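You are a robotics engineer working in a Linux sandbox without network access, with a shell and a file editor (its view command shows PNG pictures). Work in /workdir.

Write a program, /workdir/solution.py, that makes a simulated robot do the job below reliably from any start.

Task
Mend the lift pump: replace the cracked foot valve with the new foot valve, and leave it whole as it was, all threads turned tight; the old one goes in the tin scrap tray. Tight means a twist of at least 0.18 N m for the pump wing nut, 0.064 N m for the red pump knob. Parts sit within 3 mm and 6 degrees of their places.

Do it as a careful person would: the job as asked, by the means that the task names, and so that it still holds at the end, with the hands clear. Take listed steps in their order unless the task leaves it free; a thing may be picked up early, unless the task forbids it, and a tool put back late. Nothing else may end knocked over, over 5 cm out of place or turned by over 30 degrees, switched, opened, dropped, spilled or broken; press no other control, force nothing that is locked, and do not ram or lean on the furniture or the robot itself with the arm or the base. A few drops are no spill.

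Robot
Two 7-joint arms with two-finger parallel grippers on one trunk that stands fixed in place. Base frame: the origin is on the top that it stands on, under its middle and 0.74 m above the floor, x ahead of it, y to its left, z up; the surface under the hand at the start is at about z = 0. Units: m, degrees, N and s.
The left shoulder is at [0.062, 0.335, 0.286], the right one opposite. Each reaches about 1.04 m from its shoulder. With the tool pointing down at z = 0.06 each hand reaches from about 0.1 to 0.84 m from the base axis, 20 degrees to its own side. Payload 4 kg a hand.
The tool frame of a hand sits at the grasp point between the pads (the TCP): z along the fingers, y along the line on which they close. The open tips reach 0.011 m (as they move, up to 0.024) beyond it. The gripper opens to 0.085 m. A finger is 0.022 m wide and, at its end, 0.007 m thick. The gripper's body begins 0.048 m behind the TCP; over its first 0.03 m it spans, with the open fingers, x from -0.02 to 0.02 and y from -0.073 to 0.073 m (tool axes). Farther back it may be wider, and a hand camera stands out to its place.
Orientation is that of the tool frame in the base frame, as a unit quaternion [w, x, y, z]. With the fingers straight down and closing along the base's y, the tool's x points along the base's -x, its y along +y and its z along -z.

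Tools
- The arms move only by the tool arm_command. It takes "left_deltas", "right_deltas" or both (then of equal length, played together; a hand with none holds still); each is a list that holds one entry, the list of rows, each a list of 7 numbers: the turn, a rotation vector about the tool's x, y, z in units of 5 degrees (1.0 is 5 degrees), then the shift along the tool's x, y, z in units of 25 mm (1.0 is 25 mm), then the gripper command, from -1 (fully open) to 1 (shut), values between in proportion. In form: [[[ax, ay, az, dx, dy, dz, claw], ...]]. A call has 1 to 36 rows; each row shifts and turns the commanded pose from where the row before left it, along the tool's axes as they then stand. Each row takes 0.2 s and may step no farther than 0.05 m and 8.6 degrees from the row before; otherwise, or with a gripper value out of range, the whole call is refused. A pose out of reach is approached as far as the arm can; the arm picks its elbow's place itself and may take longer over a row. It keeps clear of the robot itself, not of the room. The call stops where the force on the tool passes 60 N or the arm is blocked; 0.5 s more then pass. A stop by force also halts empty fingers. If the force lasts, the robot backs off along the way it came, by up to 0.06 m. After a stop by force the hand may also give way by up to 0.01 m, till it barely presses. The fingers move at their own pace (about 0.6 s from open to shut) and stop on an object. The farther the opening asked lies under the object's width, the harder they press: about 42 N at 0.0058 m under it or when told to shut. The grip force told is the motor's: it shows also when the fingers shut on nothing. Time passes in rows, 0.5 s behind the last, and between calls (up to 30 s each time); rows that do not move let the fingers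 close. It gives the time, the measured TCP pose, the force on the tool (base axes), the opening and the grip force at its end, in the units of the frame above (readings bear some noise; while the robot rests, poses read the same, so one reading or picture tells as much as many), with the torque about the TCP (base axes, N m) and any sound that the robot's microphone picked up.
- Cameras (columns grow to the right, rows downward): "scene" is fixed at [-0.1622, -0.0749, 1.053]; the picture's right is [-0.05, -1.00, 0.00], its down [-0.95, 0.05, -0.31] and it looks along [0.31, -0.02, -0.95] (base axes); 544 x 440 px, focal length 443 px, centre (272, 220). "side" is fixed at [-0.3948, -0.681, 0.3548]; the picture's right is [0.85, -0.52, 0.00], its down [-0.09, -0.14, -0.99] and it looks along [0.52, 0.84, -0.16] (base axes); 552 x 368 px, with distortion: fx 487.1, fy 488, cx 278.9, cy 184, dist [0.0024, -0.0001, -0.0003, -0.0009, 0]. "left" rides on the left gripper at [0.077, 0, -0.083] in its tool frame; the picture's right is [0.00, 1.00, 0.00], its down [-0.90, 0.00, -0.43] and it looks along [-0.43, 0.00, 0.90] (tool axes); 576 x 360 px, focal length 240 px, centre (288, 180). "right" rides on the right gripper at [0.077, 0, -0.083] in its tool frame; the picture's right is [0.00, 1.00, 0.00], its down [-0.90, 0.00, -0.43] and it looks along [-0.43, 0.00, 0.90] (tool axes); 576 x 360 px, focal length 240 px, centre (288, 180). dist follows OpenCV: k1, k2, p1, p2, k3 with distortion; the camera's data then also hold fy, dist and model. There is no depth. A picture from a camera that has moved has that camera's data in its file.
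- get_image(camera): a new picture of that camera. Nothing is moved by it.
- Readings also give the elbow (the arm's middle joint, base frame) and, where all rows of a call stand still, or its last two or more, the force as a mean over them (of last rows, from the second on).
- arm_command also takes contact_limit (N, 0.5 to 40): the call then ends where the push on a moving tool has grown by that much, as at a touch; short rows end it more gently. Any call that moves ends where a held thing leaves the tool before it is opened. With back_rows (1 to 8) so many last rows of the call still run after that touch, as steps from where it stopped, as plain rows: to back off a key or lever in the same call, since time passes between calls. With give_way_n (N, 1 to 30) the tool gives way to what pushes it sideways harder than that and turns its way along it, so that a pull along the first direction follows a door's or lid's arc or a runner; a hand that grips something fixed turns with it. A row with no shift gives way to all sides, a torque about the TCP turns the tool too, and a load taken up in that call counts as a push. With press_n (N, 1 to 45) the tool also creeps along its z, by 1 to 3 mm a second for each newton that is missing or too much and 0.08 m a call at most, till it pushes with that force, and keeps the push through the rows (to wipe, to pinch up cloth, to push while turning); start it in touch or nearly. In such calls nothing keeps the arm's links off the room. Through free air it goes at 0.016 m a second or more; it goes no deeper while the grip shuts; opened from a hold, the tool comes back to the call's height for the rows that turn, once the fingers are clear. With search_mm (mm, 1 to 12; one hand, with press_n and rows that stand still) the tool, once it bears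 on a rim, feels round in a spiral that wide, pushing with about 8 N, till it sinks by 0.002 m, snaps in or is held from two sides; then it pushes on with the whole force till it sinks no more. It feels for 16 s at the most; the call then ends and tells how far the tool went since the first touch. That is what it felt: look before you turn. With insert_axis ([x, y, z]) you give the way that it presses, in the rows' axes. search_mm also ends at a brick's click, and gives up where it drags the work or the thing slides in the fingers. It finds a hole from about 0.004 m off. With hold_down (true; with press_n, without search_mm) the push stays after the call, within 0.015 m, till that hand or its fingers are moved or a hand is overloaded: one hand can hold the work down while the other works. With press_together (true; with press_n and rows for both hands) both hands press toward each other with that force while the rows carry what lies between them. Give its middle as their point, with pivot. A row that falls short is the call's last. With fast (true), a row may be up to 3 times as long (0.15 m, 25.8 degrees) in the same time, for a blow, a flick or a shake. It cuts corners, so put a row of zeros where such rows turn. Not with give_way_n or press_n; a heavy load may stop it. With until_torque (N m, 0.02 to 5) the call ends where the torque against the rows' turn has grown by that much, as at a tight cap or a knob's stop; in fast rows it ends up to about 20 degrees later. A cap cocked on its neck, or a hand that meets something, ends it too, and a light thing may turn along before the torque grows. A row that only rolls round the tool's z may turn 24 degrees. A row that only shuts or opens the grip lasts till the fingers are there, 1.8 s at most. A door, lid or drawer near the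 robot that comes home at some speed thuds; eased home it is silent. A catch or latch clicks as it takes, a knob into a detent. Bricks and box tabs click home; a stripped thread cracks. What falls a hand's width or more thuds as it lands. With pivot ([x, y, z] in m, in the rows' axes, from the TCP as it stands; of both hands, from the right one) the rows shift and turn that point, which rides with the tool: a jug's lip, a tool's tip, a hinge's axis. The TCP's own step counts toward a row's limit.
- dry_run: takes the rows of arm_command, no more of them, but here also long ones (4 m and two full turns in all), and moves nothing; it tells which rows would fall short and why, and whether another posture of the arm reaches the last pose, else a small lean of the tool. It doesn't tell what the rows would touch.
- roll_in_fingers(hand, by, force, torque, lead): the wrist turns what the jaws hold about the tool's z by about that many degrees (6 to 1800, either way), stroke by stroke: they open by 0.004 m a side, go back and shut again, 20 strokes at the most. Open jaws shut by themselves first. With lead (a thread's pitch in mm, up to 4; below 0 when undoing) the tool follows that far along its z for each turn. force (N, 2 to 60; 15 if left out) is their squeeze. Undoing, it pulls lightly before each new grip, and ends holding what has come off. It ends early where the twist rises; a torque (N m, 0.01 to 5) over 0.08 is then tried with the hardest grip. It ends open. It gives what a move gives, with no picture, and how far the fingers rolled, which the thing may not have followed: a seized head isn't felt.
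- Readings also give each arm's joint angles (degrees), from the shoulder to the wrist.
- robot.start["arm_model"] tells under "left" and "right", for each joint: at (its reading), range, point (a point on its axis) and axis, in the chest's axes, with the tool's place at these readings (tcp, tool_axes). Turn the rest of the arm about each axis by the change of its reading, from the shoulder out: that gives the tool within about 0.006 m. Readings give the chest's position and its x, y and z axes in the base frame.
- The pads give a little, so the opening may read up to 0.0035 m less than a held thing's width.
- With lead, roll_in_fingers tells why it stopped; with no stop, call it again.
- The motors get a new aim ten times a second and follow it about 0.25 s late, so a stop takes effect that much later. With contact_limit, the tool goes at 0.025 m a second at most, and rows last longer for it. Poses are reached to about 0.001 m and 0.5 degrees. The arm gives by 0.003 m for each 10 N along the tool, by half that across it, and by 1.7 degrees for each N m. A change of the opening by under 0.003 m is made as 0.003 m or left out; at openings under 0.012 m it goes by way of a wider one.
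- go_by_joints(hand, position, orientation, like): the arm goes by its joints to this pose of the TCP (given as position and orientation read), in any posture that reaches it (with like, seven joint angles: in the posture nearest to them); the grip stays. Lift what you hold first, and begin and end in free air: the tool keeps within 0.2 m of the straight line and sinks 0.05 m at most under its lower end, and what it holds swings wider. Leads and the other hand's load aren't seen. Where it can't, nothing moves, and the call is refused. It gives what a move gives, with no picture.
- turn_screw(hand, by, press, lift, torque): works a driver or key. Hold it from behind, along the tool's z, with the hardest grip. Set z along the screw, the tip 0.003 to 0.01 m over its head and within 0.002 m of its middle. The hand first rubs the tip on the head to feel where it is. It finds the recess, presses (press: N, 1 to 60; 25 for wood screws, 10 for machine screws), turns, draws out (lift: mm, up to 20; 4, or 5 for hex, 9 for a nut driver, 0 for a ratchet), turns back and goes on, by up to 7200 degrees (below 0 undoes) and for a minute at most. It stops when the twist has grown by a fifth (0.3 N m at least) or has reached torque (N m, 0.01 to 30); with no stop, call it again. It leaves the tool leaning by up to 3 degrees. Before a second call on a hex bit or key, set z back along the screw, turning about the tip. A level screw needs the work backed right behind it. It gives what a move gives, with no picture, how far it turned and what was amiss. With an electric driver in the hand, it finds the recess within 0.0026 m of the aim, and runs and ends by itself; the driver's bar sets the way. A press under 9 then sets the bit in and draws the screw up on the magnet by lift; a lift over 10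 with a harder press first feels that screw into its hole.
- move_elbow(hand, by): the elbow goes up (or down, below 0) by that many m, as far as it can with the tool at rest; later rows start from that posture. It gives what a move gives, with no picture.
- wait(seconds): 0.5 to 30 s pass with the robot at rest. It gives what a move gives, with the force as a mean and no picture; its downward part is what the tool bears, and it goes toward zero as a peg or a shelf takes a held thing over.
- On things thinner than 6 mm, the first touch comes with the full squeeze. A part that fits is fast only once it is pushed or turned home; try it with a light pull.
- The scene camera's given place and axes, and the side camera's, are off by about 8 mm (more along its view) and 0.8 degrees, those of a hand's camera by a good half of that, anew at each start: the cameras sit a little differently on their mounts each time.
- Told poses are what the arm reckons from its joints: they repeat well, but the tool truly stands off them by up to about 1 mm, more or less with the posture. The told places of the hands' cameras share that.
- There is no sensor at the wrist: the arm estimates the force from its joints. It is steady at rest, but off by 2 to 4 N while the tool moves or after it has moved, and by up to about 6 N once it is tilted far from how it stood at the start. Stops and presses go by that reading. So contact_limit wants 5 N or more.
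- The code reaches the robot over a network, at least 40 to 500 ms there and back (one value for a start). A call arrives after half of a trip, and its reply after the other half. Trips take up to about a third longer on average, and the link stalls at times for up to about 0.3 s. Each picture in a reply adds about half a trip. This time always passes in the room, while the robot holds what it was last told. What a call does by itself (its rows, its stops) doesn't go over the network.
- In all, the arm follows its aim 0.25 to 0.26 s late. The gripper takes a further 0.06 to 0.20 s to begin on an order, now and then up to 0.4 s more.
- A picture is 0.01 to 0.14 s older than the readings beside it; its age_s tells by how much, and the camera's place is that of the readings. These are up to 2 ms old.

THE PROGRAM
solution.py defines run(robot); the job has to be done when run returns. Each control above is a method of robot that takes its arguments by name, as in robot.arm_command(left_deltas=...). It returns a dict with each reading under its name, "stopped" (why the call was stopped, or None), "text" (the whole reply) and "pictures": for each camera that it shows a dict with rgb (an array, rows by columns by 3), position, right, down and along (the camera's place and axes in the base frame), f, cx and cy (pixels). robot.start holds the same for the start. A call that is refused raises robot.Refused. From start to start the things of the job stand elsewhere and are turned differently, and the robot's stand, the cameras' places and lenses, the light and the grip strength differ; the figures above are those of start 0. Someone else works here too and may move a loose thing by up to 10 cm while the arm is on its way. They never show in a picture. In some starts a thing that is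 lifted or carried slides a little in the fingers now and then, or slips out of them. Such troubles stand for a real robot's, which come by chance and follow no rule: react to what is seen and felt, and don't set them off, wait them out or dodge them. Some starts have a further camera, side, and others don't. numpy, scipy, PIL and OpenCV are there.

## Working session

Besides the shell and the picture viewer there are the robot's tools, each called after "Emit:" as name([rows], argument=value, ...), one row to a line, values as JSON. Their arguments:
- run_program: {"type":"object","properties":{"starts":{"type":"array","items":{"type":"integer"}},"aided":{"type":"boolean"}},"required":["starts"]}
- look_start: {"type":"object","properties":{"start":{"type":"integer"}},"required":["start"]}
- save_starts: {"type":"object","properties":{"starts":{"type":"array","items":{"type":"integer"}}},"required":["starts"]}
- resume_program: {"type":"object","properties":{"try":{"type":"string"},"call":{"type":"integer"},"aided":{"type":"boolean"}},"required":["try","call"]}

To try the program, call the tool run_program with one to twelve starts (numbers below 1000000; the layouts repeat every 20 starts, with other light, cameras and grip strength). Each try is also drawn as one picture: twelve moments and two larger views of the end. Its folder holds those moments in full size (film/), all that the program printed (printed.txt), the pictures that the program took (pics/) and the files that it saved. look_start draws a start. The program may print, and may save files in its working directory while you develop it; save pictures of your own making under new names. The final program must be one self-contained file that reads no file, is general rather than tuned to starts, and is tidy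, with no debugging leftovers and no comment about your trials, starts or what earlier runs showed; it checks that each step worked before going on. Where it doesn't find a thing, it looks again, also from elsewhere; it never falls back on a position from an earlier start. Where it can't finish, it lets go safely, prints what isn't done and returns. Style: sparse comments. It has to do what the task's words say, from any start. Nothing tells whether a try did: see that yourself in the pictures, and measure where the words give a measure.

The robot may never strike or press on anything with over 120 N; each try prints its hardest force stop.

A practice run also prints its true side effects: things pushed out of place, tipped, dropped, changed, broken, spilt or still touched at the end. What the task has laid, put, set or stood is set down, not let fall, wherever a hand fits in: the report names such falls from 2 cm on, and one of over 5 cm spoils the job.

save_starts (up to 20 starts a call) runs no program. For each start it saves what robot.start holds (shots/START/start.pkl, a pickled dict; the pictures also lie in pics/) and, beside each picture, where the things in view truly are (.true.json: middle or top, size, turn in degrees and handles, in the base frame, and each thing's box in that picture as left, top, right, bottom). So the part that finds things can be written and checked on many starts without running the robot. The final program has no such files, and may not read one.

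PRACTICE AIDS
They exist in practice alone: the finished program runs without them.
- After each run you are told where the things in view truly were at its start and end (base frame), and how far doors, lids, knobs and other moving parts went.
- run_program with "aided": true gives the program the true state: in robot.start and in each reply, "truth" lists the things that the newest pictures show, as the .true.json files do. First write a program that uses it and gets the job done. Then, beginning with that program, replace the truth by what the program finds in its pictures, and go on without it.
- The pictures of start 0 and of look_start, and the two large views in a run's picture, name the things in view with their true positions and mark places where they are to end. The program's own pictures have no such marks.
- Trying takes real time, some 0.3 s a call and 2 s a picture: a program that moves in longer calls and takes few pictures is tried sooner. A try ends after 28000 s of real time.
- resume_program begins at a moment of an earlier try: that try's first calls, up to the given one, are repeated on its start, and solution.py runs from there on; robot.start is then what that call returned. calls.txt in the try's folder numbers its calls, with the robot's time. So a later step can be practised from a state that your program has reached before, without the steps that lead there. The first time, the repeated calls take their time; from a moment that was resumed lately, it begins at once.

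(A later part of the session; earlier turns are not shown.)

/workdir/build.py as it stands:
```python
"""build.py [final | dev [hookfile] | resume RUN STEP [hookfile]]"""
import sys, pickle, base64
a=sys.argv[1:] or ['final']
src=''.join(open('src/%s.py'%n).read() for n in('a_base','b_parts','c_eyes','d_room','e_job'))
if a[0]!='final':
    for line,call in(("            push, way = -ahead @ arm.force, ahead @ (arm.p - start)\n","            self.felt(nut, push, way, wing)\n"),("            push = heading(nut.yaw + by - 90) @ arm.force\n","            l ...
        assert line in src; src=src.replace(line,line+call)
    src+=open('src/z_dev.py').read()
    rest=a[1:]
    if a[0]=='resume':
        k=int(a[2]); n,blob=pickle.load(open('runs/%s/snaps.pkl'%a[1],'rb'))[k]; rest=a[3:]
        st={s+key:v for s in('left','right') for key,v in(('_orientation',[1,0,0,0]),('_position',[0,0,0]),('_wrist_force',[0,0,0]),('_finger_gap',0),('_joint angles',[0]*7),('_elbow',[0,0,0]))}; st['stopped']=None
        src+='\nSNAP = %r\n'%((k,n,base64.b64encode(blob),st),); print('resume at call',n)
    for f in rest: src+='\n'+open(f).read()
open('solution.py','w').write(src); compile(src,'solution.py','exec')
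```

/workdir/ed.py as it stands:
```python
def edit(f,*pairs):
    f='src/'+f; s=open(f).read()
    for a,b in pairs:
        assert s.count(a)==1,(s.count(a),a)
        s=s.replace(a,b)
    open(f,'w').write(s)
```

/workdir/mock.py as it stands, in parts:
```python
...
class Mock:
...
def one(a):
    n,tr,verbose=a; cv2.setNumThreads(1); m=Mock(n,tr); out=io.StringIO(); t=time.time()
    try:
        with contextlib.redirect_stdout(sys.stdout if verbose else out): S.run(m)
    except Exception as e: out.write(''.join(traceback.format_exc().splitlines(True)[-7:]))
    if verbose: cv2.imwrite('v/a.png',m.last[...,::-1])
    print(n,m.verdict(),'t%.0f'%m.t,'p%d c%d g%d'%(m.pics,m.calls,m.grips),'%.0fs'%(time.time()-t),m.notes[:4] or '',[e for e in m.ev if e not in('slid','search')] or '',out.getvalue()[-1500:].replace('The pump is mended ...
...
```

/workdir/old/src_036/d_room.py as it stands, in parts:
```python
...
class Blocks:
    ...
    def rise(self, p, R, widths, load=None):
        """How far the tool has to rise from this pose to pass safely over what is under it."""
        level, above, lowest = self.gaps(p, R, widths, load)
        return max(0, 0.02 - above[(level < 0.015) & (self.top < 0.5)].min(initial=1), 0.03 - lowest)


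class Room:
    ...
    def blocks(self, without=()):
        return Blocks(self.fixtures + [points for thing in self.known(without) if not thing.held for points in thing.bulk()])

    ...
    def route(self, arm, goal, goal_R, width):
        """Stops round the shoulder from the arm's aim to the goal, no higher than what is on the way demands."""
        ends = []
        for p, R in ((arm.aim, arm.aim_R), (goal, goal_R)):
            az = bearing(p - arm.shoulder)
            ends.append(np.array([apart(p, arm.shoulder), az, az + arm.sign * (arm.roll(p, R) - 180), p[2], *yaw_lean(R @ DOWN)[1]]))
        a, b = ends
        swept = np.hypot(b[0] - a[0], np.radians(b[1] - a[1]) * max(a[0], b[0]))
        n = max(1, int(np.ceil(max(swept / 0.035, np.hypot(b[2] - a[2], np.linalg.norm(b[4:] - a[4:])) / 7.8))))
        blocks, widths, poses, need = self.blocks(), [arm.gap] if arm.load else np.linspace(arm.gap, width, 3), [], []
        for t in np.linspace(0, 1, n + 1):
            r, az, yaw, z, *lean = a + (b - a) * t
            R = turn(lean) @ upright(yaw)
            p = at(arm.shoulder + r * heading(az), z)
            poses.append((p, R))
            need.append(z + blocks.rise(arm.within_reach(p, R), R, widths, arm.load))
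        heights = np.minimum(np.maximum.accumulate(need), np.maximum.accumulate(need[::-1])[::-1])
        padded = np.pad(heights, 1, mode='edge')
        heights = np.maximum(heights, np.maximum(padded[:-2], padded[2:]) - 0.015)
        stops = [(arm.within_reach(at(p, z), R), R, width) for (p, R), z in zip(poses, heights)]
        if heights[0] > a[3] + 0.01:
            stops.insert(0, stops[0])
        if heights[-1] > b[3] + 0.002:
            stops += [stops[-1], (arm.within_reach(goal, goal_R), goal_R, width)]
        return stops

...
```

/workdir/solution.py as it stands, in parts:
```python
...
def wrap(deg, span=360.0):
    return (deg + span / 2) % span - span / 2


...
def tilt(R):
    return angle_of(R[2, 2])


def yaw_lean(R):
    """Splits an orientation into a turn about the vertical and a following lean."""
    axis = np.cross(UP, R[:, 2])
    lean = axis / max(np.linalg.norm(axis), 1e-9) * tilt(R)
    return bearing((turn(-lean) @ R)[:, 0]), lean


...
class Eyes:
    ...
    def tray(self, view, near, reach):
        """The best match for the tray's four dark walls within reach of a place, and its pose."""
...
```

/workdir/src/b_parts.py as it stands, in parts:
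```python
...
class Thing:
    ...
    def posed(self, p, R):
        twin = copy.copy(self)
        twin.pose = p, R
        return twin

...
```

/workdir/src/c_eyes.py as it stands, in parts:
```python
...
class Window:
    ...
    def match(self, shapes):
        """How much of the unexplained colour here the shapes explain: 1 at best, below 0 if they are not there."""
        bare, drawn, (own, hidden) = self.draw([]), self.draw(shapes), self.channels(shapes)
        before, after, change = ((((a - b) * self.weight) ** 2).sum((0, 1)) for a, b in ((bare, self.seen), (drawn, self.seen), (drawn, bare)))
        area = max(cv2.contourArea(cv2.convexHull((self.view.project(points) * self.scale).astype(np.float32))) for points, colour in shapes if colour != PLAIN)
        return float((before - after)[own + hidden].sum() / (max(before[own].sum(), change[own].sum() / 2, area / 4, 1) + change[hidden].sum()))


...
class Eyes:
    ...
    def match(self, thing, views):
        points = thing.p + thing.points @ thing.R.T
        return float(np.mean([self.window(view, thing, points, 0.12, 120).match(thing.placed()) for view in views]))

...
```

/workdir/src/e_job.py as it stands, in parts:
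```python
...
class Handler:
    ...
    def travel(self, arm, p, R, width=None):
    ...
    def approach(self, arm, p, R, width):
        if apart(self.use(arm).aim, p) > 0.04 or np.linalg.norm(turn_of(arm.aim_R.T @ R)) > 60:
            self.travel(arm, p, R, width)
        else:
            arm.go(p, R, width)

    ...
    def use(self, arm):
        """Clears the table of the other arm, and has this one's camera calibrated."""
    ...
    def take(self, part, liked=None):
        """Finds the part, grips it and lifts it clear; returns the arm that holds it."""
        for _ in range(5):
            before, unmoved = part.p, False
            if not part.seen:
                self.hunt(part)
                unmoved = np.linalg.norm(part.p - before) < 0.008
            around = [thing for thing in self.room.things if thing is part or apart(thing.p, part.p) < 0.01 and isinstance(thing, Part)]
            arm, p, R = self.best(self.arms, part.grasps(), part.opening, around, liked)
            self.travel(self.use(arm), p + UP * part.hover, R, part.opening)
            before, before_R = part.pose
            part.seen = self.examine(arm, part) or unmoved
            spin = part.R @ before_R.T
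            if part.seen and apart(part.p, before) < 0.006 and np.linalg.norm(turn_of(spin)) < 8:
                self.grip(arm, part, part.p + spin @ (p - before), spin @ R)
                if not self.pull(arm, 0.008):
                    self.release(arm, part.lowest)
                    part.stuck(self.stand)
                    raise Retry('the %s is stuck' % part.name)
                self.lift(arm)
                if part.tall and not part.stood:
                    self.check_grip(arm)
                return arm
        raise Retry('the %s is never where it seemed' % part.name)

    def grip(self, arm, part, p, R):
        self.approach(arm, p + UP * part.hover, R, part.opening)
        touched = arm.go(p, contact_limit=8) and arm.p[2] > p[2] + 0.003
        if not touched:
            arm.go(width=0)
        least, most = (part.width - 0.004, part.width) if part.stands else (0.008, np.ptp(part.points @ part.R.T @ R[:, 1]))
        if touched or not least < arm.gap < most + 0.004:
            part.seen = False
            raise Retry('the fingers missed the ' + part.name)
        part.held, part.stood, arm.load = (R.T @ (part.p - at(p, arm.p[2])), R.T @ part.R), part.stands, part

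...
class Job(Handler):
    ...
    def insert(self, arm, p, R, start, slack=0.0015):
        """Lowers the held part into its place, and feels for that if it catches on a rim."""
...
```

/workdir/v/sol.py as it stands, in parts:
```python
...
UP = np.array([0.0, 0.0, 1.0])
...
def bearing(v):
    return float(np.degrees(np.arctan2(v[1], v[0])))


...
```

View /workdir/v/a.png

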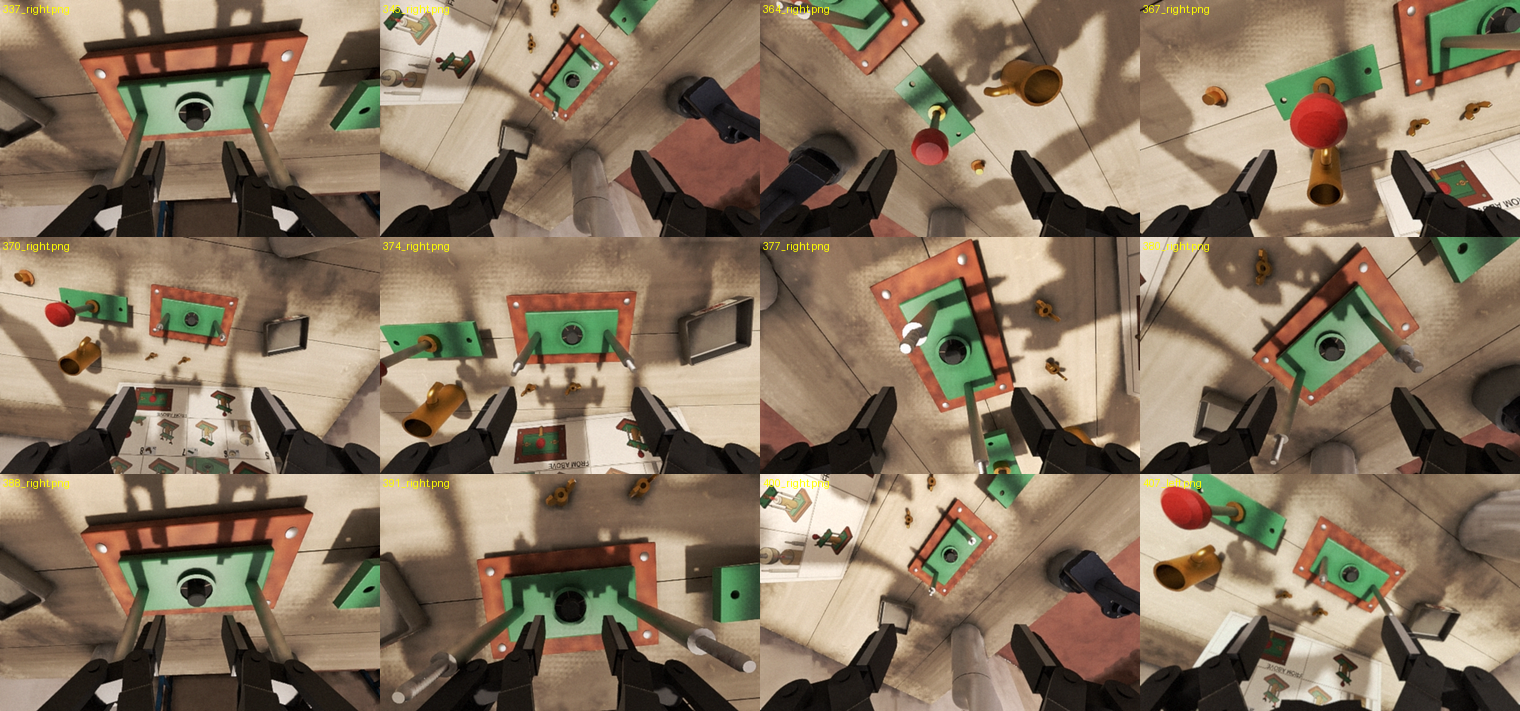

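```bash
cd /workdir; export OMP_NUM_THREADS=1 OPENBLAS_NUM_THREADS=1
python3 - <<'E'
from ed import edit
edit('d_room.py',("stops.insert(0, stops[0])","stops.insert(0, (*stops[0][:2], arm.width))"))
edit('e_job.py',("self.travel(self.use(arm), p + UP * part.hover, R, part.opening)","self.travel(self.use(arm), self.above(part, p, R), R, part.opening)"),
("""    def grip(self, arm, part, p, R):
        self.approach(arm, p + UP * part.hover, R, part.opening)
""","""    def above(self, part, p, R):
        \"\"\"Where the guarded descent to a grip begins: for a fallen part, above all that the hand might brush.\"\"\"
        return p + UP * max(part.hover, 0 if part.stands else self.room.blocks().rise(p, R, [part.opening]))

    def grip(self, arm, part, p, R):
        self.approach(arm, self.above(part, p, R), R, part.opening)
"""))
E
python3 build.py final; sed -n 1,200p mock.py | grep -n "BLACK\|PAINT\|colour" | head; time python3 mock.py "range(40)" dsm 2>&1 | cut -c1-200
```

```text
20:        s.O=[t.at_home(s.stand) for t in(S.Nut('n1',.056),S.Nut('n2',-.056),S.Plunger(),S.Barrel(),S.Valve('old',S.BLACK),S.Valve('new',S.BRASS))]
1 OK t450 p44 c236 g10 11s  ['moved n1[0.05 0.16 0.  ]'] 
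0 OK t495 p48 c260 g11 13s  ['drop n1 89', 'moved barrel[-0.42  0.14  0.  ]'] the first wing nut slipped out | 
2 OK t482 p49 c257 g11 15s  ['drop old 0', 'moved n2[0.13 0.05 0.  ]'] the cracked valve slipped out | 
3 OK t620 p70 c342 g15 20s ['hit l scrap tray t185'] ['drop barrel 89', 'moved n2[ 0.11 -0.18  0.  ]'] the barrel slipped out | the cover does not go home | 
4 OK t532 p56 c282 g12 22s  ['moved plunger[0.23 0.02 0.  ]', 'drop plunger 89'] the plunger slipped out | 
5 OK t702 p73 c373 g16 23s ['hit r scrap tray t186', 'rammed plunger t491'] ['drop barrel 89', 'moved plunger[-0.31  0.11  0.  ]'] the barrel slipped out | the cover does not go home | the plunger did
6 OK t496 p52 c269 g12 16s  ['drop new 0', 'moved n1[0.04 0.16 0.  ]'] the new valve slipped out | 
7 OK t450 p44 c238 g10 14s  ['moved n2[-0.01 -0.1   0.  ]'] 
8 OK t635 p68 c336 g14 22s ['hit r scrap tray t184'] ['drop new 112', 'moved plunger[ 0.28 -0.05  0.  ]'] the new valve slipped out | the barrel does not go home | 
9 OK t535 p56 c297 g14 16s ['hit r scrap tray t184'] ['moved barrel[0.28 0.05 0.  ]', 'drop n2 117'] the second wing nut slipped out | 
11 OK t473 p47 c249 g11 12s  ['moved n2[-0.15  0.19  0.  ]'] 
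10 OK t563 p62 c308 g13 24s  ['drop barrel 89', 'moved n1[-0.02  0.09  0.  ]'] the barrel slipped out | 
12 OK t581 p63 c305 g12 23s ['reach right t170'] ['drop plunger 89', 'moved new[0.34 0.09 0.  ]'] the plunger slipped out | 
13 OK t590 p63 c312 g13 25s ['rammed plunger t139', 'hit r old t186', 'hit r scrap tray t272', 'reach right t334'] ['drop barrel 89', 'moved plunger[0.51 0.07 0.  ]'] the barrel slipped out | 
14 OK t640 p66 c344 g14 19s ['rammed n1 t293'] ['drop n1 89', 'moved n2[0.14 0.06 0.  ]'] the first wing nut does not take the thread | the first wing nut slipped out | 
15 OK t517 p50 c266 g11 17s  ['moved plunger[0.32 0.03 0.  ]'] 
16 OK t556 p58 c297 g13 17s  ['drop n1 0', 'moved n2[0.12 0.16 0.  ]'] the first wing nut slipped out | 
17 OK t594 p65 c328 g14 19s ['rammed n1 t405'] ['moved n1[0.05 0.18 0.  ]', 'drop n1 117'] the first wing nut slipped out | the first wing nut does not take the thread | 
18 OK t517 p55 c282 g12 17s  ['moved n2[0.01 0.17 0.  ]', 'drop n2 89'] the second wing nut slipped out | 
19 OK t519 p52 c275 g12 18s  ['drop plunger 89', 'moved plunger[0.49 0.35 0.  ]'] the plunger slipped out | 
20 OK t529 p56 c286 g12 17s  ['moved plunger[0.26 0.07 0.  ]', 'drop n2 89'] the second wing nut slipped out | 
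21 ['n1', 'n2', 'plunger', 'barrel', 'new', 'n1 loose', 'n2 loose'] t453 p57 c255 g12 16s ['hit r scrap tray t187'] ['drop new 180', 'moved new[0.48 0.48 0.  ]'] the new valve slipped out | Stopped, a
22 OK t600 p62 c316 g13 19s  ['moved plunger[-0.23  0.18  0.  ]', 'drop plunger 43'] the plunger slipped out | 
23 OK t541 p58 c295 g12 14s  ['drop n1 117', 'moved n1[-0.14  0.06  0.  ]'] the first wing nut slipped out | 
24 OK t566 p59 c295 g12 17s  ['moved plunger[0.27 0.01 0.  ]', 'drop barrel 89'] the barrel slipped out | 
25 OK t550 p53 c286 g12 13s ['hit r barrel t281'] ['drop new 112', 'moved barrel[0.39 0.17 0.  ]'] the new valve slipped out | 
26 OK t585 p57 c306 g13 17s  ['drop barrel 89'] the barrel slipped out | 
27 OK t468 p49 c256 g11 14s ['hit l scrap tray t183'] ['drop barrel 0', 'moved n2[ 0.08 -0.18  0.  ]'] the barrel slipped out | 
28 OK t505 p50 c263 g11 14s  ['moved n1[-0.12  0.14  0.  ]'] 
29 ['n1', 'n2', 'plunger', 'barrel', 'new', 'n1 loose', 'n2 loose'] t496 p68 c296 g14 22s  ['moved n1[-0.    0.19  0.  ]', 'drop new 112'] the new valve slipped out | the new valve does not go home | 
30 OK t607 p59 c313 g12 25s ['hit l scrap tray t191', 'hit l scrap tray t192', 'hit l scrap tray t192', 'hit l scrap tray t192'] ['drop plunger 89', 'moved n2[-0.02 -0.15  0.  ]'] the plunger slipped 
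31 OK t629 p61 c329 g14 18s ['hit r scrap tray t189'] ['drop new 180'] the new valve slipped out | 
32 OK t546 p55 c285 g12 20s  ['moved barrel[0.45 0.12 0.  ]', 'drop plunger 0'] the plunger slipped out | 
33 OK t702 p78 c377 g16 25s ['hit r scrap tray t227'] ['drop n2 117', 'moved barrel[0.48 0.12 0.  ]'] the second wing nut slipped out | 
34 OK t489 p47 c252 g10 14s ['hit r scrap tray t184'] ['moved new[0.13 0.05 0.  ]'] 
35 OK t507 p52 c271 g12 16s  ['drop old 0', 'moved n1[-0.07  0.13  0.  ]'] the cracked valve slipped out | 
36 OK t575 p55 c295 g12 16s  ['moved new[-0.11  0.18  0.  ]', 'drop new 0'] the new valve slipped out | 
37 OK t541 p55 c285 g12 17s  ['moved new[0.4 0.1 0. ]', 'drop barrel 0'] the barrel slipped out | 
38 OK t553 p59 c303 g13 17s  ['moved n1[0.03 0.18 0.  ]', 'drop n1 117'] the cover does not go home | the first wing nut slipped out | 
39 OK t546 p58 c295 g12 18s  ['drop old 180', 'moved n1[0.05 0.19 0.  ]'] the cracked valve slipped out | 
real	6m3.959s
user	11m32.689s
sys	0m13.460s
```

```bash
cd /workdir; export OMP_NUM_THREADS=1 OPENBLAS_NUM_THREADS=1; cat mock.py; cat t18.py
```

```text
import sys, json, pickle, numpy as np, io, contextlib, time, traceback, types, cv2
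from scipy.spatial.transform import Rotation as Rot
S=types.ModuleType('S'); exec(compile(''.join(open('src/%s.py'%n).read() for n in('a_base','b_parts','c_eyes','d_room','e_job')),'v/sol.py','exec'),S.__dict__)
open('v/sol.py','w').write(''.join(open('src/%s.py'%n).read() for n in('a_base','b_parts','c_eyes','d_room','e_job')))
def layout(s):
    T={}
    for cam in ('scene','side','left','right'):
        for o in json.load(open('shots/%d/pics/000_%s.true.json'%(s,cam)))['things']:
            T.setdefault(o['name'],o); o.setdefault('centre',o.get('top'))
    return T
COL=[(50,105,70),(125,45,40),(170,125,45),(22,22,22),(130,123,108),(70,68,64),(215,210,190)]
class Refused(Exception): pass
class Mock:
    Refused=Refused
    def __init__(s,n,trouble=''):
        s.start=pickle.load(open('shots/%d/start.pkl'%(n%20),'rb')); L=layout(n%20); s.t=0; s.notes=[]; s.pics=s.calls=0; s.rng=np.random.default_rng(n); s.trouble=trouble; s.ev=[]
        s.A={k:dict(p=np.array(s.start[k+'_position']),R=S.DOWN.copy(),w=.085,gap=.085,hold=None,F=np.zeros(3)) for k in('left','right')}
        s.stand,s.tray,s.leaf=S.Stand(),S.Tray(),S.Leaflet()
        for t,nm in((s.stand,'pump cover'),(s.tray,'tin scrap tray'),(s.leaf,'leaflet')): t.pose=S.at(L[nm]['centre'],0),S.spun(L[nm]['yaw'])
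        s.O=[t.at_home(s.stand) for t in(S.Nut('n1',.056),S.Nut('n2',-.056),S.Plunger(),S.Barrel(),S.Valve('old',S.BLACK),S.Valve('new',S.BRASS))]
        s.O[5].p=S.at(L['new foot valve']['centre'],0); s.mount={k:s.rng.normal(0,1,6)*[.003,.003,.008,.3,.3,.3] for k in('scene','left','right')}
        s.grips=0; s.drop=s.rng.integers(1,13) if 'd' in trouble else 0; s.move=s.rng.integers(5,12) if 'm' in trouble else -1; s.fuse=None
        s.start.update(s.rep())
    def note(s,t):
        if not any(n.split(' t')[0]==t for n in s.notes): s.notes.append(t+' t%.0f'%s.t)
    def rep(s,why=None):
        r=dict(stopped=why,time_s=s.t,text=''); s.calls+=1
        for k,a in s.A.items():
            x,y,z,w=Rot.from_matrix(a['R']).as_quat(); sg=1 if k=='right' else -1
            j7=S.wrap(180+sg*(S.yaw_lean(a['R']@S.DOWN)[0]-S.bearing(a['p']-np.array([.062,-.335*sg,0]))))
            r.update({k+'_position':list(a['p']),k+'_orientation':[w,x,y,z],k+'_wrist_force':list(a['F']),k+'_finger_gap':a['gap'],k+'_joint angles':[0]*6+[j7],k+'_elbow':[0,0,1]})
        return r
    def reach(s,k):
        a=s.A[k]; d=np.linalg.norm(a['p']-.3095*a['R'][:,2]-np.array([.062,.335 if k=='left' else -.335,.286]))
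        if not .243<d<.73: s.note('reach %s'%k)
    def hit(s,k):
        a=s.A[k]; tip=a['p']+a['R'][:,2]*.024
        for t in [s.stand,s.tray,s.leaf,*s.O,None]:
            if t is not None and (t is a['hold'] or (isinstance(t,S.Part) and S.apart(t.p+t.R[:,2]*t.waist,tip)<.035) or (t is s.stand and S.apart(t.p,tip)<.1) or (t is s.O[2] and S.apart(t.p,tip)<.1)): continue
            B=S.Blocks(t.bulk() if t else S.BODY); lv,ab,_=B.gaps(a['p'],a['R'],[a['gap']],a['hold'])
            if np.maximum(lv,ab).min()<-.006: s.note('hit %s %s'%(k[0],t.name if t else 'body'))
    def go_by_joints(s,hand,position,orientation,like):
        w,x,y,z=orientation; a=s.A[hand]; a.update(p=np.array(position),R=Rot.from_quat([x,y,z,w]).as_matrix()); s.t+=3.5; s.reach(hand); s.hit(hand)
        if a['hold']: a['hold'].pose=a['hold'].pose_in(a['p'],a['R'])
        return s.rep()
    def wait(s,seconds): s.t+=seconds; return s.rep()
    def dry_run(s,**k): s.calls+=1; return {}
    def get_image(s,camera):
        s.pics+=1; pic=dict(s.start['pictures'][camera])
        if camera!='scene':
            a=s.A[camera]; al=np.array([-.43,0,.903]); pic.update(position=a['p']+a['R']@[.077,0,-.083],right=a['R'][:,1],down=a['R']@np.cross(al,[0,1,0]),along=a['R']@al)
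        v=S.View.__new__(S.View); v.focal=np.array([pic['f']]*2); v.middle=np.array([pic['cx'],pic['cy']]); v.mount=s.mount[camera]
        v.told=np.array(pic['position'],float),np.array([pic[k] for k in('right','down','along')],float).T
        h,w=pic['rgb'].shape[:2]; im=np.empty((h*2,w*2,3),np.uint8); im[:]=(175,165,140); tb=s.tray.bulk(); eye,ax=v.frame()
        sh=[(s.leaf.p+s.leaf.patch(-210,210,-165,165)@s.leaf.R.T,6)]+s.leaf.placed()[:-1]+sorted([(tb[4],4)]+[(q,5) for q in tb[:4]]+[x for t in[s.stand,*s.O] for x in t.placed()],key=lambda x:x[0][:,2].max())
        if camera!='scene': sh+=[(a['p']+q@a['R'].T,3) for q in S.fingers(a['gap'])]
        for q,c in sh:
            if ((q-eye)@ax[:,2]).max()>.01: cv2.fillConvexPoly(im,cv2.convexHull(np.round(np.clip(v.project(q)*2-.5,-3e4,3e4)*8).astype(np.int32)),COL[c],cv2.LINE_8,3)
        pic['rgb']=s.last=cv2.resize(im,(w,h),interpolation=cv2.INTER_AREA); return dict(pictures={camera:pic})
    def floor(s,o):
        if o.name[0]=='n' and o.name!='new':
            for x in(.056,-.056):
                d=S.apart(o.p,s.stand.p+x*s.stand.R[:,0])
                if d<.008 and o.p[2]>.14: return .148 if d<.0012 else .15
        if S.apart(o.p,s.stand.p)<.008: return (.052 if o.name=='plunger' else .03) if S.apart(o.p,s.stand.p)<.002 else (.12 if o.name=='plunger' else .034)
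        q=np.abs((o.p-s.stand.p)@s.stand.R); 
        if q[0]<.1 and q[1]<.06: return .03 if q[0]<.07 and q[1]<.035 else .018
        return .004 if S.apart(o.p,s.tray.p)<.04 else 0
    def rest(s,o,R=None):
        if R is None: R=S.spun(o.yaw) if S.tilt(o.R)<40 else S.spun(S.bearing(o.R[:,2])+90)@S.turn([{'n1':117,'n2':117,'old':112,'new':112}.get(o.name,90),0,0])@S.spun(72 if o.name=='barrel' else 0)
        o.R=R; o.p=S.at(o.p,s.floor(o)-(o.points@R[2]).min()); o.held=None
    def free(s,o,r):
        for _ in range(200):
            p=o.p+r*S.heading(s.rng.uniform(0,360))*s.rng.uniform(.5,1); r*=1.01
            if S.Blocks(S.BODY+[q for t in[s.stand,s.tray,s.leaf,*s.O] if t is not o for q in t.bulk()]).beside(p[None]).min()>(.13 if o.name in('plunger','barrel') else .06 if o is s.tray else .03) and p[0]>.03: return p
        return o.p
    def arm_command(s,left_deltas=None,right_deltas=None,**o):
        k='left' if left_deltas else 'right'; rows=(left_deltas or right_deltas)[0]; a=s.A[k]; s.t+=.7
        assert 1<=len(rows)<=36
        if 'search_mm' in o:
            h=a['hold']; tg=min([s.stand.p+x*s.stand.R[:,0] for x in(0,.056,-.056)],key=lambda p:S.apart(p,h.p)); s.t+=5; s.ev.append('search')
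            if S.apart(tg,h.p)>.0045: return s.rep()
            p=h.p; h.p=S.at(tg,p[2]); h.p[2]=max(s.floor(h),p[2]-.04); a['p']=a['p']+h.p-p; return s.rep('stopped in row 2: it sank and bears again')
        for i,r in enumerate(rows):
            rv=np.array(r[:3])*5; d=np.array(r[3:6])*.025
            assert np.linalg.norm(d)<=.05 and abs(r[6])<=1 and np.linalg.norm(rv)<=8.6,r
            s.t+=max(.2,np.linalg.norm(d)/.025 if 'contact_limit' in o else 0); R0=a['R']; t0=a['p']+R0[:,2]*.024
            a['p']=a.pop('cmd',a['p'])+a['R']@d; a['R']=a['R']@S.turn(rv); a['w']=(1-r[6])*.085/2; s.reach(k); s.hit(k); tip=a['p']+a['R'][:,2]*.024; a['F']=np.zeros(3)
            if a['hold'] and a['w']>a['gap']:
                h=a['hold']; a['hold']=None; z=h.p[2]+(h.points@h.R[2]).min()
                if getattr(h,'undone',None) is None: s.rest(h)
                h.held=None
                if z-h.p[2]>.006: s.note('fell %s'%h.name)
                if h.name=='plunger' and h.p[2]>.04: h.slide(.09)
                s.fuse=None
            if not a['hold']:
                for h in s.O:
                    wd=h.width if h.stands else .038 if h.name in('n1','n2') else h.width
                    if a['w']<wd<a['gap'] and (np.linalg.norm(h.p+S.UP*h.tips-tip)<.008 if h.stands else min(np.linalg.norm(h.p+h.R[:,2]*z-tip) for z in(h.waist,h.points[:,2].max()-h.waist))<.008+h.width/4):
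                        if getattr(h,'undone',None) is None: h.p=h.p+a['R'][:,1]*((tip-h.p-h.R[:,2]*(h.tips if h.stands else h.waist))@a['R'][:,1])
                        h.held=a['R'].T@(h.p-a['p']),a['R'].T@h.R; a['hold']=h; a['gap']=wd; s.t+=.5; s.grips+=1; s.fuse=s.rng.integers(4,14) if s.grips==s.drop else None; break
                else: a['gap']=a['w']
                if s.move==s.grips and not a['hold'] and a['p'][2]>.12:
                    c=[h for h in(s.tray,*s.O) if h.p[2]<.002 and not(h is s.tray and s.O[4].p[2]<.01)] or [s.leaf]; h=c[s.rng.integers(len(c))]; h.p=S.at(s.free(h,.1),0); h.R=S.spun(s.rng.uniform(-30,30))@h.R; s.move=-1; s.ev.append("moved "+h.name+str(np.round((h.p-s.stand.p)@s.stand.R,2)))
                for h in s.O[:2]:
                    if h.undone is not None and a['w']<.002 and .015<S.apart(tip,h.p)<.029 and tip[2]<h.p[2]+.02:
                        da=S.wrap(S.bearing(tip-h.p)-S.bearing(t0-h.p)); gap=(np.sign(da)*(h.yaw-S.bearing(tip-h.p))+20)%180-20
                        if gap<33 and abs(da)>.5 and 'v' in s.trouble and h.undone<100: print('wing moved',h.name,round(h.undone),'da %.1f gap %.1f'%(da,gap))
                        if gap<33 and abs(da)>.5: h.R=S.spun(np.sign(da)*(33-gap))@h.R; h.undone+=np.sign(da)*(33-gap); h.p=S.at(h.p,.142+max(h.undone,0)/360e3)
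                        if gap<34 and h.undone<12: a['F']=S.heading(S.bearing(tip-h.p)+90)*(12-h.undone)*.7
            h=a['hold']
            if h:
                p,R=h.pose_in(a['p'],a['R']); why=None
                if h.name=='plunger' and S.tilt(R)<30: h.slide(max(.049,.142-p[2]) if S.apart(p,s.stand.p)<.01 else .049)
                if h.name in('n1','n2'):
                    da=S.wrap(S.yaw_lean(R)[0]-h.yaw)
                    if h.undone is not None:
                        h.undone+=da
                        if h.undone>2160: h.undone=None
                        else: a['cmd']=a['p']; a['p']=a['p']+S.UP*(h.p[2]-p[2]); p[2]=h.p[2]
                    elif da<-1 and .14<p[2]<.1487 and abs(S.apart(p,s.stand.p)-.056)<.002: h.undone=2160+da
                h.pose=p,R; low=p[2]+(h.points@R[2]).min(); f=s.floor(h)
                if low<f-1e-4 and 'contact_limit' in o:
                    a['p']=a['p']+S.UP*(f-low); h.p=p+S.UP*(f-low); return s.rep("stopped in row %d: on the row's line"%(i+1))
                if low<f-.004: s.note('rammed %s'%h.name)
                if low>f+.015 and getattr(h,'undone',None) is None:
                    if 's' in s.trouble and s.rng.random()<.02:
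                        T=S.turn([0,s.rng.normal(0,3),0]); c=np.array([0,0,.017]); h.held=c+T@(h.held[0]-c)+[s.rng.normal(0,.002),0,s.rng.uniform(0,.003)],T@h.held[1]; s.ev.append('slid')
                    if s.fuse is not None:
                        s.fuse-=1
                        if s.fuse<0:
                            s.fuse=None; a['hold']=None; a['gap']=0; h.p=s.free(h,.06); w=h.ways(); w=w[s.rng.integers(len(w))]; h.shapes=w.shapes; s.rest(h,S.spun(s.rng.uniform(0,360))@w.R); s.ev.append('drop %s %d'%(h.name,S.tilt(h.R)))
                            return s.rep('stopped in row %d: the held thing left the tool'%(i+1))
        return s.rep()
    def verdict(s):
        bad=[o.name for o in s.O[:4]+[s.O[5]] if np.linalg.norm(o.p-o.at_home(s.stand).p)>.003 and not(o.name in('n1','n2') and abs(S.apart(o.p,s.stand.p)-.056)<.003)]
        bad+=[o.name+' loose' for o in s.O[:2] if o.undone is None or o.undone>-8]+(['old'] if S.apart(s.O[4].p,s.tray.p)>.035 else [])
        return 'OK' if not bad else str(bad)
def one(a):
    n,tr,verbose=a; cv2.setNumThreads(1); m=Mock(n,tr); out=io.StringIO(); t=time.time()
    try:
        with contextlib.redirect_stdout(sys.stdout if verbose else out): S.run(m)
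    except Exception as e: out.write(''.join(traceback.format_exc().splitlines(True)[-7:]))
    if verbose: cv2.imwrite('v/a.png',m.last[...,::-1])
    print(n,m.verdict(),'t%.0f'%m.t,'p%d c%d g%d'%(m.pics,m.calls,m.grips),'%.0fs'%(time.time()-t),m.notes[:4] or '',[e for e in m.ev if e not in('slid','search')] or '',out.getvalue()[-1500:].replace('The pump is mended.\n','').replace('Trying again: ','').replace('\n',' | ')[:520].split('Not done')[0],flush=True)
if __name__=='__main__':
    from multiprocessing import Pool
    ns=list(eval(sys.argv[1])); tr=sys.argv[2] if len(sys.argv)>2 else ''
    with Pool(2) as P: P.map(one,[(n,tr,len(ns)==1) for n in ns],1)
import sys, mock, numpy as np
S=mock.S
M=[None]
_i=mock.Mock.__init__
def init(s,*a): _i(s,*a); M[0]=s
mock.Mock.__init__=init
want=sys.argv[1]
def true(part):
    o=M[0].O[{'new valve':5,'cracked valve':4,'barrel':3,'plunger':2,'first wing nut':0,'second wing nut':1}[part.name]]
    return 'TRUE %s t%.0f'%(np.round(o.p,3),S.tilt(o.R))
def tr(name):
    f=getattr(S.Job,name)
    def g(self,*a,**k):
        part=next((x for x in a if isinstance(x,S.Thing)),None) or next((x.load for x in a if isinstance(x,S.Arm)),None)
        r=f(self,*a,**k)
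        if part and want in part.name: print('%.0f'%M[0].t,name,r if isinstance(r,(bool,np.bool_)) else '',part.name,self.active.side,'tool t%.0f'%S.tilt(self.active.aim_R@S.DOWN),np.round(part.p,3),'t%.0f'%S.tilt(part.R),true(part))
        return r
    setattr(S.Job,name,g)
for n in('grip','release','study','examine','insert','check_grip'): tr(n)
for n in map(int,sys.argv[2:]): mock.one((n,'dsm',True)); print(M[0].tray.p)
```

```bash
cd /workdir; export OMP_NUM_THREADS=1 OPENBLAS_NUM_THREADS=1
sed "s#exec(compile(''.join(open('src/%s.py'%n).read() for n in('a_base','b_parts','c_eyes','d_room','e_job')),#exec(compile(open('runs/040_start220/solution.py').read(),#" mock.py > mock_prev.py; python3 mock_prev.py "[34,9,8,21,25,30]" dsm | cut -c1-250
cat > t29.py <<'E'
import mock, numpy as np, sys
S=mock.S; _n=mock.Mock.note
def note(s,t):
    if t.startswith('hit'):
        for k,a in s.A.items():
            if k[0]==t[4]: print(t,'%.1f'%s.t,'tool rel tray',np.round((a['p']-s.tray.p)@s.tray.R*1000),'gap %.0f'%(a['gap']*1000),'yaw %.0f lean %.0f'%(S.wrap(S.yaw_lean(a['R']@S.DOWN)[0]-s.tray.yaw,180),S.tilt(a['R']@S.DOWN)),a['hold'] and a['hold'].name)
    _n(s,t)
mock.Mock.note=note
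for n in map(int,sys.argv[1:]): mock.one((n,'dsm',False))
E
python3 t29.py 34 9 | cut -c1-200
```

```text
34 OK t489 p47 c252 g10 13s ['hit r scrap tray t184'] ['moved new[0.13 0.05 0.  ]'] 
9 OK t535 p56 c297 g14 15s ['hit r scrap tray t184'] ['moved barrel[0.28 0.05 0.  ]', 'drop n2 117'] the second wing nut slipped out | 
8 OK t631 p68 c336 g14 22s ['hit r scrap tray t184'] ['drop new 112', 'moved plunger[ 0.28 -0.05  0.  ]'] the new valve slipped out | the barrel does not go home | 
21 OK t738 p87 c405 g17 28s ['hit r scrap tray t187'] ['drop new 180', 'moved plunger[-0.32  0.15  0.  ]'] the new valve slipped out | 
25 OK t549 p53 c286 g12 17s ['hit r barrel t279'] ['drop new 112', 'moved barrel[0.39 0.17 0.  ]'] the new valve slipped out | 
30 OK t606 p59 c313 g12 26s ['hit l scrap tray t191', 'hit l scrap tray t192', 'hit l scrap tray t192', 'hit l scrap tray t192'] ['drop plunger 89', 'moved n2[-0.02 -0.15  0.  ]'] the plunger slipped out | 
34 OK t489 p47 c252 g10 13s ['hit r scrap tray t184'] ['moved new[0.13 0.05 0.  ]'] hit r scrap tray 183.6 tool rel tray [-0. -1. 32.] gap 18 yaw 46 lean 0 old | 
9 OK t535 p56 c297 g14 16s ['hit r scrap tray t184'] ['moved barrel[0.28 0.05 0.  ]', 'drop n2 117'] hit r scrap tray 183.6 tool rel tray [ 1. -1. 31.] gap 18 yaw -3 lean 0 old | the second wing nut s
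```

```bash
cd /workdir; export OMP_NUM_THREADS=1 OPENBLAS_NUM_THREADS=1; python3 t18.py "new valve" 21 29 | cut -c1-220
```

```text
193 examine True new valve right tool t0 [ 0.295 -0.184  0.   ] t0 TRUE [ 0.295 -0.184  0.   ] t0
198 grip  new valve right tool t0 [ 0.295 -0.184  0.   ] t0 TRUE [ 0.295 -0.184  0.   ] t0
Trying again: the new valve slipped out
219 study True new valve right tool t0 [0.302 0.009 0.022] t180 TRUE [0.302 0.009 0.022] t180
221 examine True new valve right tool t12 [0.302 0.009 0.022] t180 TRUE [0.302 0.009 0.022] t180
226 grip  new valve right tool t12 [0.302 0.009 0.022] t180 TRUE [0.302 0.009 0.022] t180
237 check_grip  new valve right tool t65 [ 0.641 -0.386  0.057] t103 TRUE [ 0.641 -0.386  0.058] t105
242 release  new valve right tool t65 [ 0.64  -0.386  0.   ] t0 TRUE [ 0.64  -0.386  0.017] t112
261 study True new valve right tool t0 [ 0.64  -0.385  0.017] t112 TRUE [ 0.64  -0.386  0.017] t112
265 examine True new valve right tool t25 [ 0.64  -0.386  0.017] t112 TRUE [ 0.64  -0.386  0.017] t112
270 grip  new valve right tool t25 [ 0.64  -0.386  0.017] t112 TRUE [ 0.64  -0.386  0.017] t112
277 check_grip  new valve right tool t0 [ 0.27  -0.109  0.052] t137 TRUE [ 0.27  -0.11   0.051] t137
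282 release  new valve right tool t0 [ 0.27 -0.11  0.  ] t0 TRUE [ 0.27  -0.111  0.017] t112
295 study True new valve right tool t0 [ 0.267 -0.099  0.017] t112 TRUE [ 0.27  -0.111  0.017] t112
298 examine True new valve right tool t36 [ 0.27  -0.098  0.017] t112 TRUE [ 0.27  -0.111  0.017] t112
300 examine True new valve right tool t36 [ 0.268 -0.1    0.017] t112 TRUE [ 0.27  -0.111  0.017] t112
305 grip  new valve right tool t36 [ 0.268 -0.1    0.017] t112 TRUE [ 0.263 -0.113  0.017] t112
316 check_grip  new valve right tool t65 [ 0.64  -0.386  0.043] t11 TRUE [ 0.637 -0.393  0.054] t136
321 release  new valve right tool t65 [ 0.64  -0.386  0.   ] t0 TRUE [ 0.638 -0.393  0.017] t112
340 study True new valve right tool t0 [ 0.638 -0.393  0.017] t112 TRUE [ 0.638 -0.393  0.017] t112
342 examine True new valve right tool t12 [ 0.638 -0.393  0.017] t112 TRUE [ 0.638 -0.393  0.017] t112
347 grip  new valve right tool t12 [ 0.638 -0.393  0.017] t112 TRUE [ 0.638 -0.393  0.017] t112
354 check_grip  new valve right tool t0 [ 0.27 -0.11  0.05] t124 TRUE [ 0.27 -0.11  0.05] t124
359 release  new valve right tool t0 [ 0.27 -0.11  0.  ] t0 TRUE [ 0.27  -0.11   0.017] t112
373 study True new valve right tool t0 [ 0.27  -0.11   0.017] t112 TRUE [ 0.27  -0.11   0.017] t112
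377 examine True new valve right tool t36 [ 0.27  -0.11   0.017] t112 TRUE [ 0.27  -0.11   0.017] t112
382 grip  new valve right tool t36 [ 0.27  -0.11   0.017] t112 TRUE [ 0.27  -0.11   0.017] t112
392 check_grip  new valve right tool t65 [ 0.64  -0.386  0.043] t11 TRUE [ 0.64  -0.386  0.043] t11
397 release  new valve right tool t65 [ 0.64  -0.386  0.   ] t0 TRUE [ 0.64  -0.386  0.   ] t0
415 study True new valve right tool t0 [ 0.692 -0.422  0.   ] t0 TRUE [ 0.692 -0.422  0.   ] t0
422 examine True new valve right tool t10 [ 0.692 -0.422  0.   ] t0 TRUE [ 0.692 -0.422  0.   ] t0
427 grip  new valve right tool t10 [ 0.692 -0.422  0.   ] t0 TRUE [ 0.692 -0.422  0.   ] t0
437 check_grip  new valve right tool t10 [ 0.27 -0.11  0.03] t0 TRUE [ 0.27 -0.11  0.03] t0
442 release  new valve right tool t10 [ 0.27 -0.11  0.  ] t0 TRUE [ 0.27 -0.11  0.  ] t0
442 examine True new valve right tool t10 [ 0.27 -0.11  0.  ] t0 TRUE [ 0.27 -0.11  0.  ] t0
Stopped, as the new valve cannot be gripped straight. Not done: put in the new valve; put in the barrel; put on the plunger and cover; tighten the first wing nut; tighten the second wing nut; take the hand away.
21 ['n1', 'n2', 'plunger', 'barrel', 'new', 'n1 loose', 'n2 loose'] t453 p57 c255 g12 21s ['hit r scrap tray t187'] ['drop new 180', 'moved new[0.48 0.48 0.  ]'] 
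[0.182 0.245 0.   ]
190 examine True new valve right tool t10 [ 0.199 -0.187  0.   ] t0 TRUE [ 0.199 -0.187  0.   ] t0
195 grip  new valve right tool t10 [ 0.199 -0.187  0.   ] t0 TRUE [ 0.199 -0.187 -0.   ] t0
Trying again: the new valve slipped out
216 study True new valve right tool t0 [ 0.299 -0.011  0.   ] t0 TRUE [ 0.306 -0.017  0.017] t112
219 examine False new valve right tool t0 [ 0.299 -0.011  0.   ] t0 TRUE [ 0.306 -0.017  0.017] t112
232 study True new valve right tool t0 [ 0.306 -0.017  0.017] t112 TRUE [ 0.306 -0.017  0.017] t112
234 examine True new valve right tool t12 [ 0.305 -0.017  0.017] t112 TRUE [ 0.306 -0.017  0.017] t112
239 grip  new valve right tool t12 [ 0.305 -0.017  0.017] t112 TRUE [ 0.306 -0.017  0.017] t112
244 check_grip  new valve right tool t0 [0.3  0.17 0.05] t124 TRUE [0.3  0.17 0.05] t124
249 release  new valve right tool t0 [0.3  0.17 0.  ] t0 TRUE [0.3   0.17  0.017] t112
262 study True new valve right tool t0 [0.293 0.175 0.   ] t0 TRUE [0.3   0.17  0.017] t112
268 examine False new valve right tool t0 [0.293 0.175 0.   ] t0 TRUE [0.3   0.17  0.017] t112
281 study True new valve right tool t0 [0.293 0.175 0.   ] t0 TRUE [0.3   0.17  0.017] t112
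287 examine False new valve right tool t0 [0.293 0.175 0.   ] t0 TRUE [0.3   0.17  0.017] t112
292 grip  new valve right tool t0 [0.293 0.175 0.   ] t0 TRUE [0.299 0.168 0.017] t112
297 check_grip  new valve right tool t0 [0.212 0.003 0.059] t0 TRUE [ 0.213 -0.004  0.073] t112
305 insert False new valve right tool t0 [0.21  0.005 0.037] t0 TRUE [ 0.21  -0.002  0.051] t112
Trying again: the new valve does not go home
310 check_grip  new valve right tool t0 [0.3   0.17  0.031] t0 TRUE [0.302 0.163 0.045] t112
315 release  new valve right tool t0 [0.3  0.17 0.  ] t0 TRUE [0.302 0.164 0.017] t112
315 examine True new valve right tool t0 [0.302 0.167 0.   ] t0 TRUE [0.302 0.164 0.017] t112
316 examine True new valve right tool t0 [0.301 0.167 0.   ] t0 TRUE [0.302 0.164 0.017] t112
321 grip  new valve right tool t0 [0.301 0.167 0.   ] t0 TRUE [0.301 0.162 0.017] t112
326 check_grip  new valve right tool t0 [0.21  0.005 0.056] t0 TRUE [ 0.21  -0.001  0.071] t112
334 insert False new valve right tool t0 [0.21  0.005 0.036] t0 TRUE [ 0.209 -0.001  0.051] t112
Trying again: the new valve does not go home
339 check_grip  new valve right tool t0 [0.3  0.17 0.03] t0 TRUE [0.301 0.164 0.044] t112
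344 release  new valve right tool t0 [0.3  0.17 0.  ] t0 TRUE [0.301 0.164 0.017] t112
344 examine True new valve right tool t0 [0.3   0.168 0.   ] t0 TRUE [0.301 0.164 0.017] t112
345 examine True new valve right tool t0 [0.3   0.168 0.   ] t0 TRUE [0.301 0.164 0.017] t112
350 grip  new valve right tool t0 [0.3   0.168 0.   ] t0 TRUE [0.3   0.163 0.017] t112
355 check_grip  new valve right tool t0 [0.21  0.005 0.056] t0 TRUE [ 0.209 -0.     0.07 ] t113
363 insert False new valve right tool t0 [0.21  0.005 0.036] t0 TRUE [ 0.209 -0.001  0.051] t113
Trying again: the new valve does not go home
367 check_grip  new valve right tool t0 [0.3  0.17 0.03] t0 TRUE [0.301 0.164 0.044] t113
372 release  new valve right tool t0 [0.3  0.17 0.  ] t0 TRUE [0.301 0.164 0.017] t112
372 examine True new valve right tool t0 [0.3   0.168 0.   ] t0 TRUE [0.301 0.164 0.017] t112
373 examine True new valve right tool t0 [0.3   0.168 0.   ] t0 TRUE [0.301 0.164 0.017] t112
378 grip  new valve right tool t0 [0.3   0.168 0.   ] t0 TRUE [0.3   0.163 0.017] t112
384 check_grip  new valve right tool t0 [0.21  0.005 0.056] t0 TRUE [ 0.208 -0.     0.073] t112
392 insert False new valve right tool t0 [0.21  0.005 0.034] t0 TRUE [0.208 0.    0.051] t112
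Trying again: the new valve does not go home
396 check_grip  new valve right tool t0 [0.3  0.17 0.03] t0 TRUE [0.3   0.165 0.046] t112
401 release  new valve right tool t0 [0.3  0.17 0.  ] t0 TRUE [0.3   0.165 0.017] t112
401 examine True new valve right tool t0 [0.299 0.168 0.   ] t0 TRUE [0.3   0.165 0.017] t112
402 examine True new valve right tool t0 [0.299 0.168 0.   ] t0 TRUE [0.3   0.165 0.017] t112
407 grip  new valve right tool t0 [0.299 0.168 0.   ] t0 TRUE [0.299 0.163 0.017] t112
413 check_grip  new valve right tool t0 [0.21  0.005 0.056] t0 TRUE [0.208 0.    0.073] t112
421 insert False new valve right tool t0 [0.21  0.005 0.034] t0 TRUE [0.208 0.    0.051] t112
Trying again: the new valve does not go home
425 check_grip  new valve right tool t0 [0.3  0.17 0.03] t0 TRUE [0.299 0.165 0.046] t112
430 release  new valve right tool t0 [0.3  0.17 0.  ] t0 TRUE [0.3   0.165 0.017] t112
430 examine True new valve right tool t0 [0.299 0.169 0.   ] t0 TRUE [0.3   0.165 0.017] t112
431 examine True new valve right tool t0 [0.299 0.169 0.   ] t0 TRUE [0.3   0.165 0.017] t112
436 grip  new valve right tool t0 [0.299 0.169 0.   ] t0 TRUE [0.299 0.163 0.017] t112
441 check_grip  new valve right tool t0 [0.21  0.005 0.056] t0 TRUE [0.208 0.    0.073] t112
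449 insert False new valve right tool t0 [0.21  0.005 0.034] t0 TRUE [0.208 0.    0.051] t112
Trying again: the new valve does not go home
454 check_grip  new valve right tool t0 [0.3  0.17 0.03] t0 TRUE [0.3   0.165 0.046] t112
459 release  new valve right tool t0 [0.3  0.17 0.  ] t0 TRUE [0.3   0.165 0.017] t112
459 examine True new valve right tool t0 [0.299 0.169 0.   ] t0 TRUE [0.3   0.165 0.017] t112
460 examine True new valve right tool t0 [0.299 0.169 0.   ] t0 TRUE [0.3   0.165 0.017] t112
465 grip  new valve right tool t0 [0.299 0.169 0.   ] t0 TRUE [0.299 0.163 0.017] t112
470 check_grip  new valve right tool t0 [0.21  0.005 0.056] t0 TRUE [0.208 0.    0.073] t112
478 insert False new valve right tool t0 [0.21  0.005 0.034] t0 TRUE [0.208 0.    0.051] t112
Trying again: the new valve does not go home
Stopped, as it went wrong too often. Not done: put in the new valve; put in the barrel; put on the plunger and cover; tighten the first wing nut; tighten the second wing nut; take the hand away.
483 check_grip  new valve right tool t0 [0.3  0.17 0.03] t0 TRUE [0.3   0.165 0.046] t112
487 release  new valve right tool t0 [0.3  0.17 0.  ] t0 TRUE [0.3   0.165 0.017] t112
487 examine True new valve right tool t0 [0.299 0.169 0.   ] t0 TRUE [0.3   0.165 0.017] t112
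29 ['n1', 'n2', 'plunger', 'barrel', 'new', 'n1 loose', 'n2 loose'] t496 p68 c296 g14 22s  ['moved n1[-0.    0.19  0.  ]', 'drop new 112'] 
[0.209 0.237 0.   ]
```

```bash
cd /workdir; export OMP_NUM_THREADS=1 OPENBLAS_NUM_THREADS=1; cat > t30.py <<'E'
import sys, mock, numpy as np, cv2
S=mock.S; M=[None]; _i=mock.Mock.__init__
def init(s,*a): _i(s,*a); M[0]=s
mock.Mock.__init__=init
_b=S.Eyes.best
def best(self,things,views):
    r=_b(self,things,views)
    if things and things[0].name=='new valve' and len(views)>1 and 200<M[0].t<285:
        t=M[0].O[5]; g=things[0].posed(t.p,t.R)
        print('%.0f'%M[0].t,len(views),['%.2f t%.0f y%.0f'%(self.match(x,views),S.tilt(x.R),S.bearing(x.R[:,2])) for x in things],'TRUE %.2f y%.0f'%(self.match(g,views),S.bearing(t.R[:,2])))
    return r
S.Eyes.best=best
mock.one((29,'dsm',False))
E
python3 t30.py | cut -c1-260
```

```text
29 ['n1', 'n2', 'plunger', 'barrel', 'new', 'n1 loose', 'n2 loose'] t496 p68 c296 g14 21s  ['moved n1[-0.    0.19  0.  ]', 'drop new 112'] , '0.89 t112 y137', '0.89 t112 y137'] TRUE 0.89 y136 | 232 3 ['0.44 t180 y107', '0.44 t180 y-163', '0.58 t112 y-108', '0.
```

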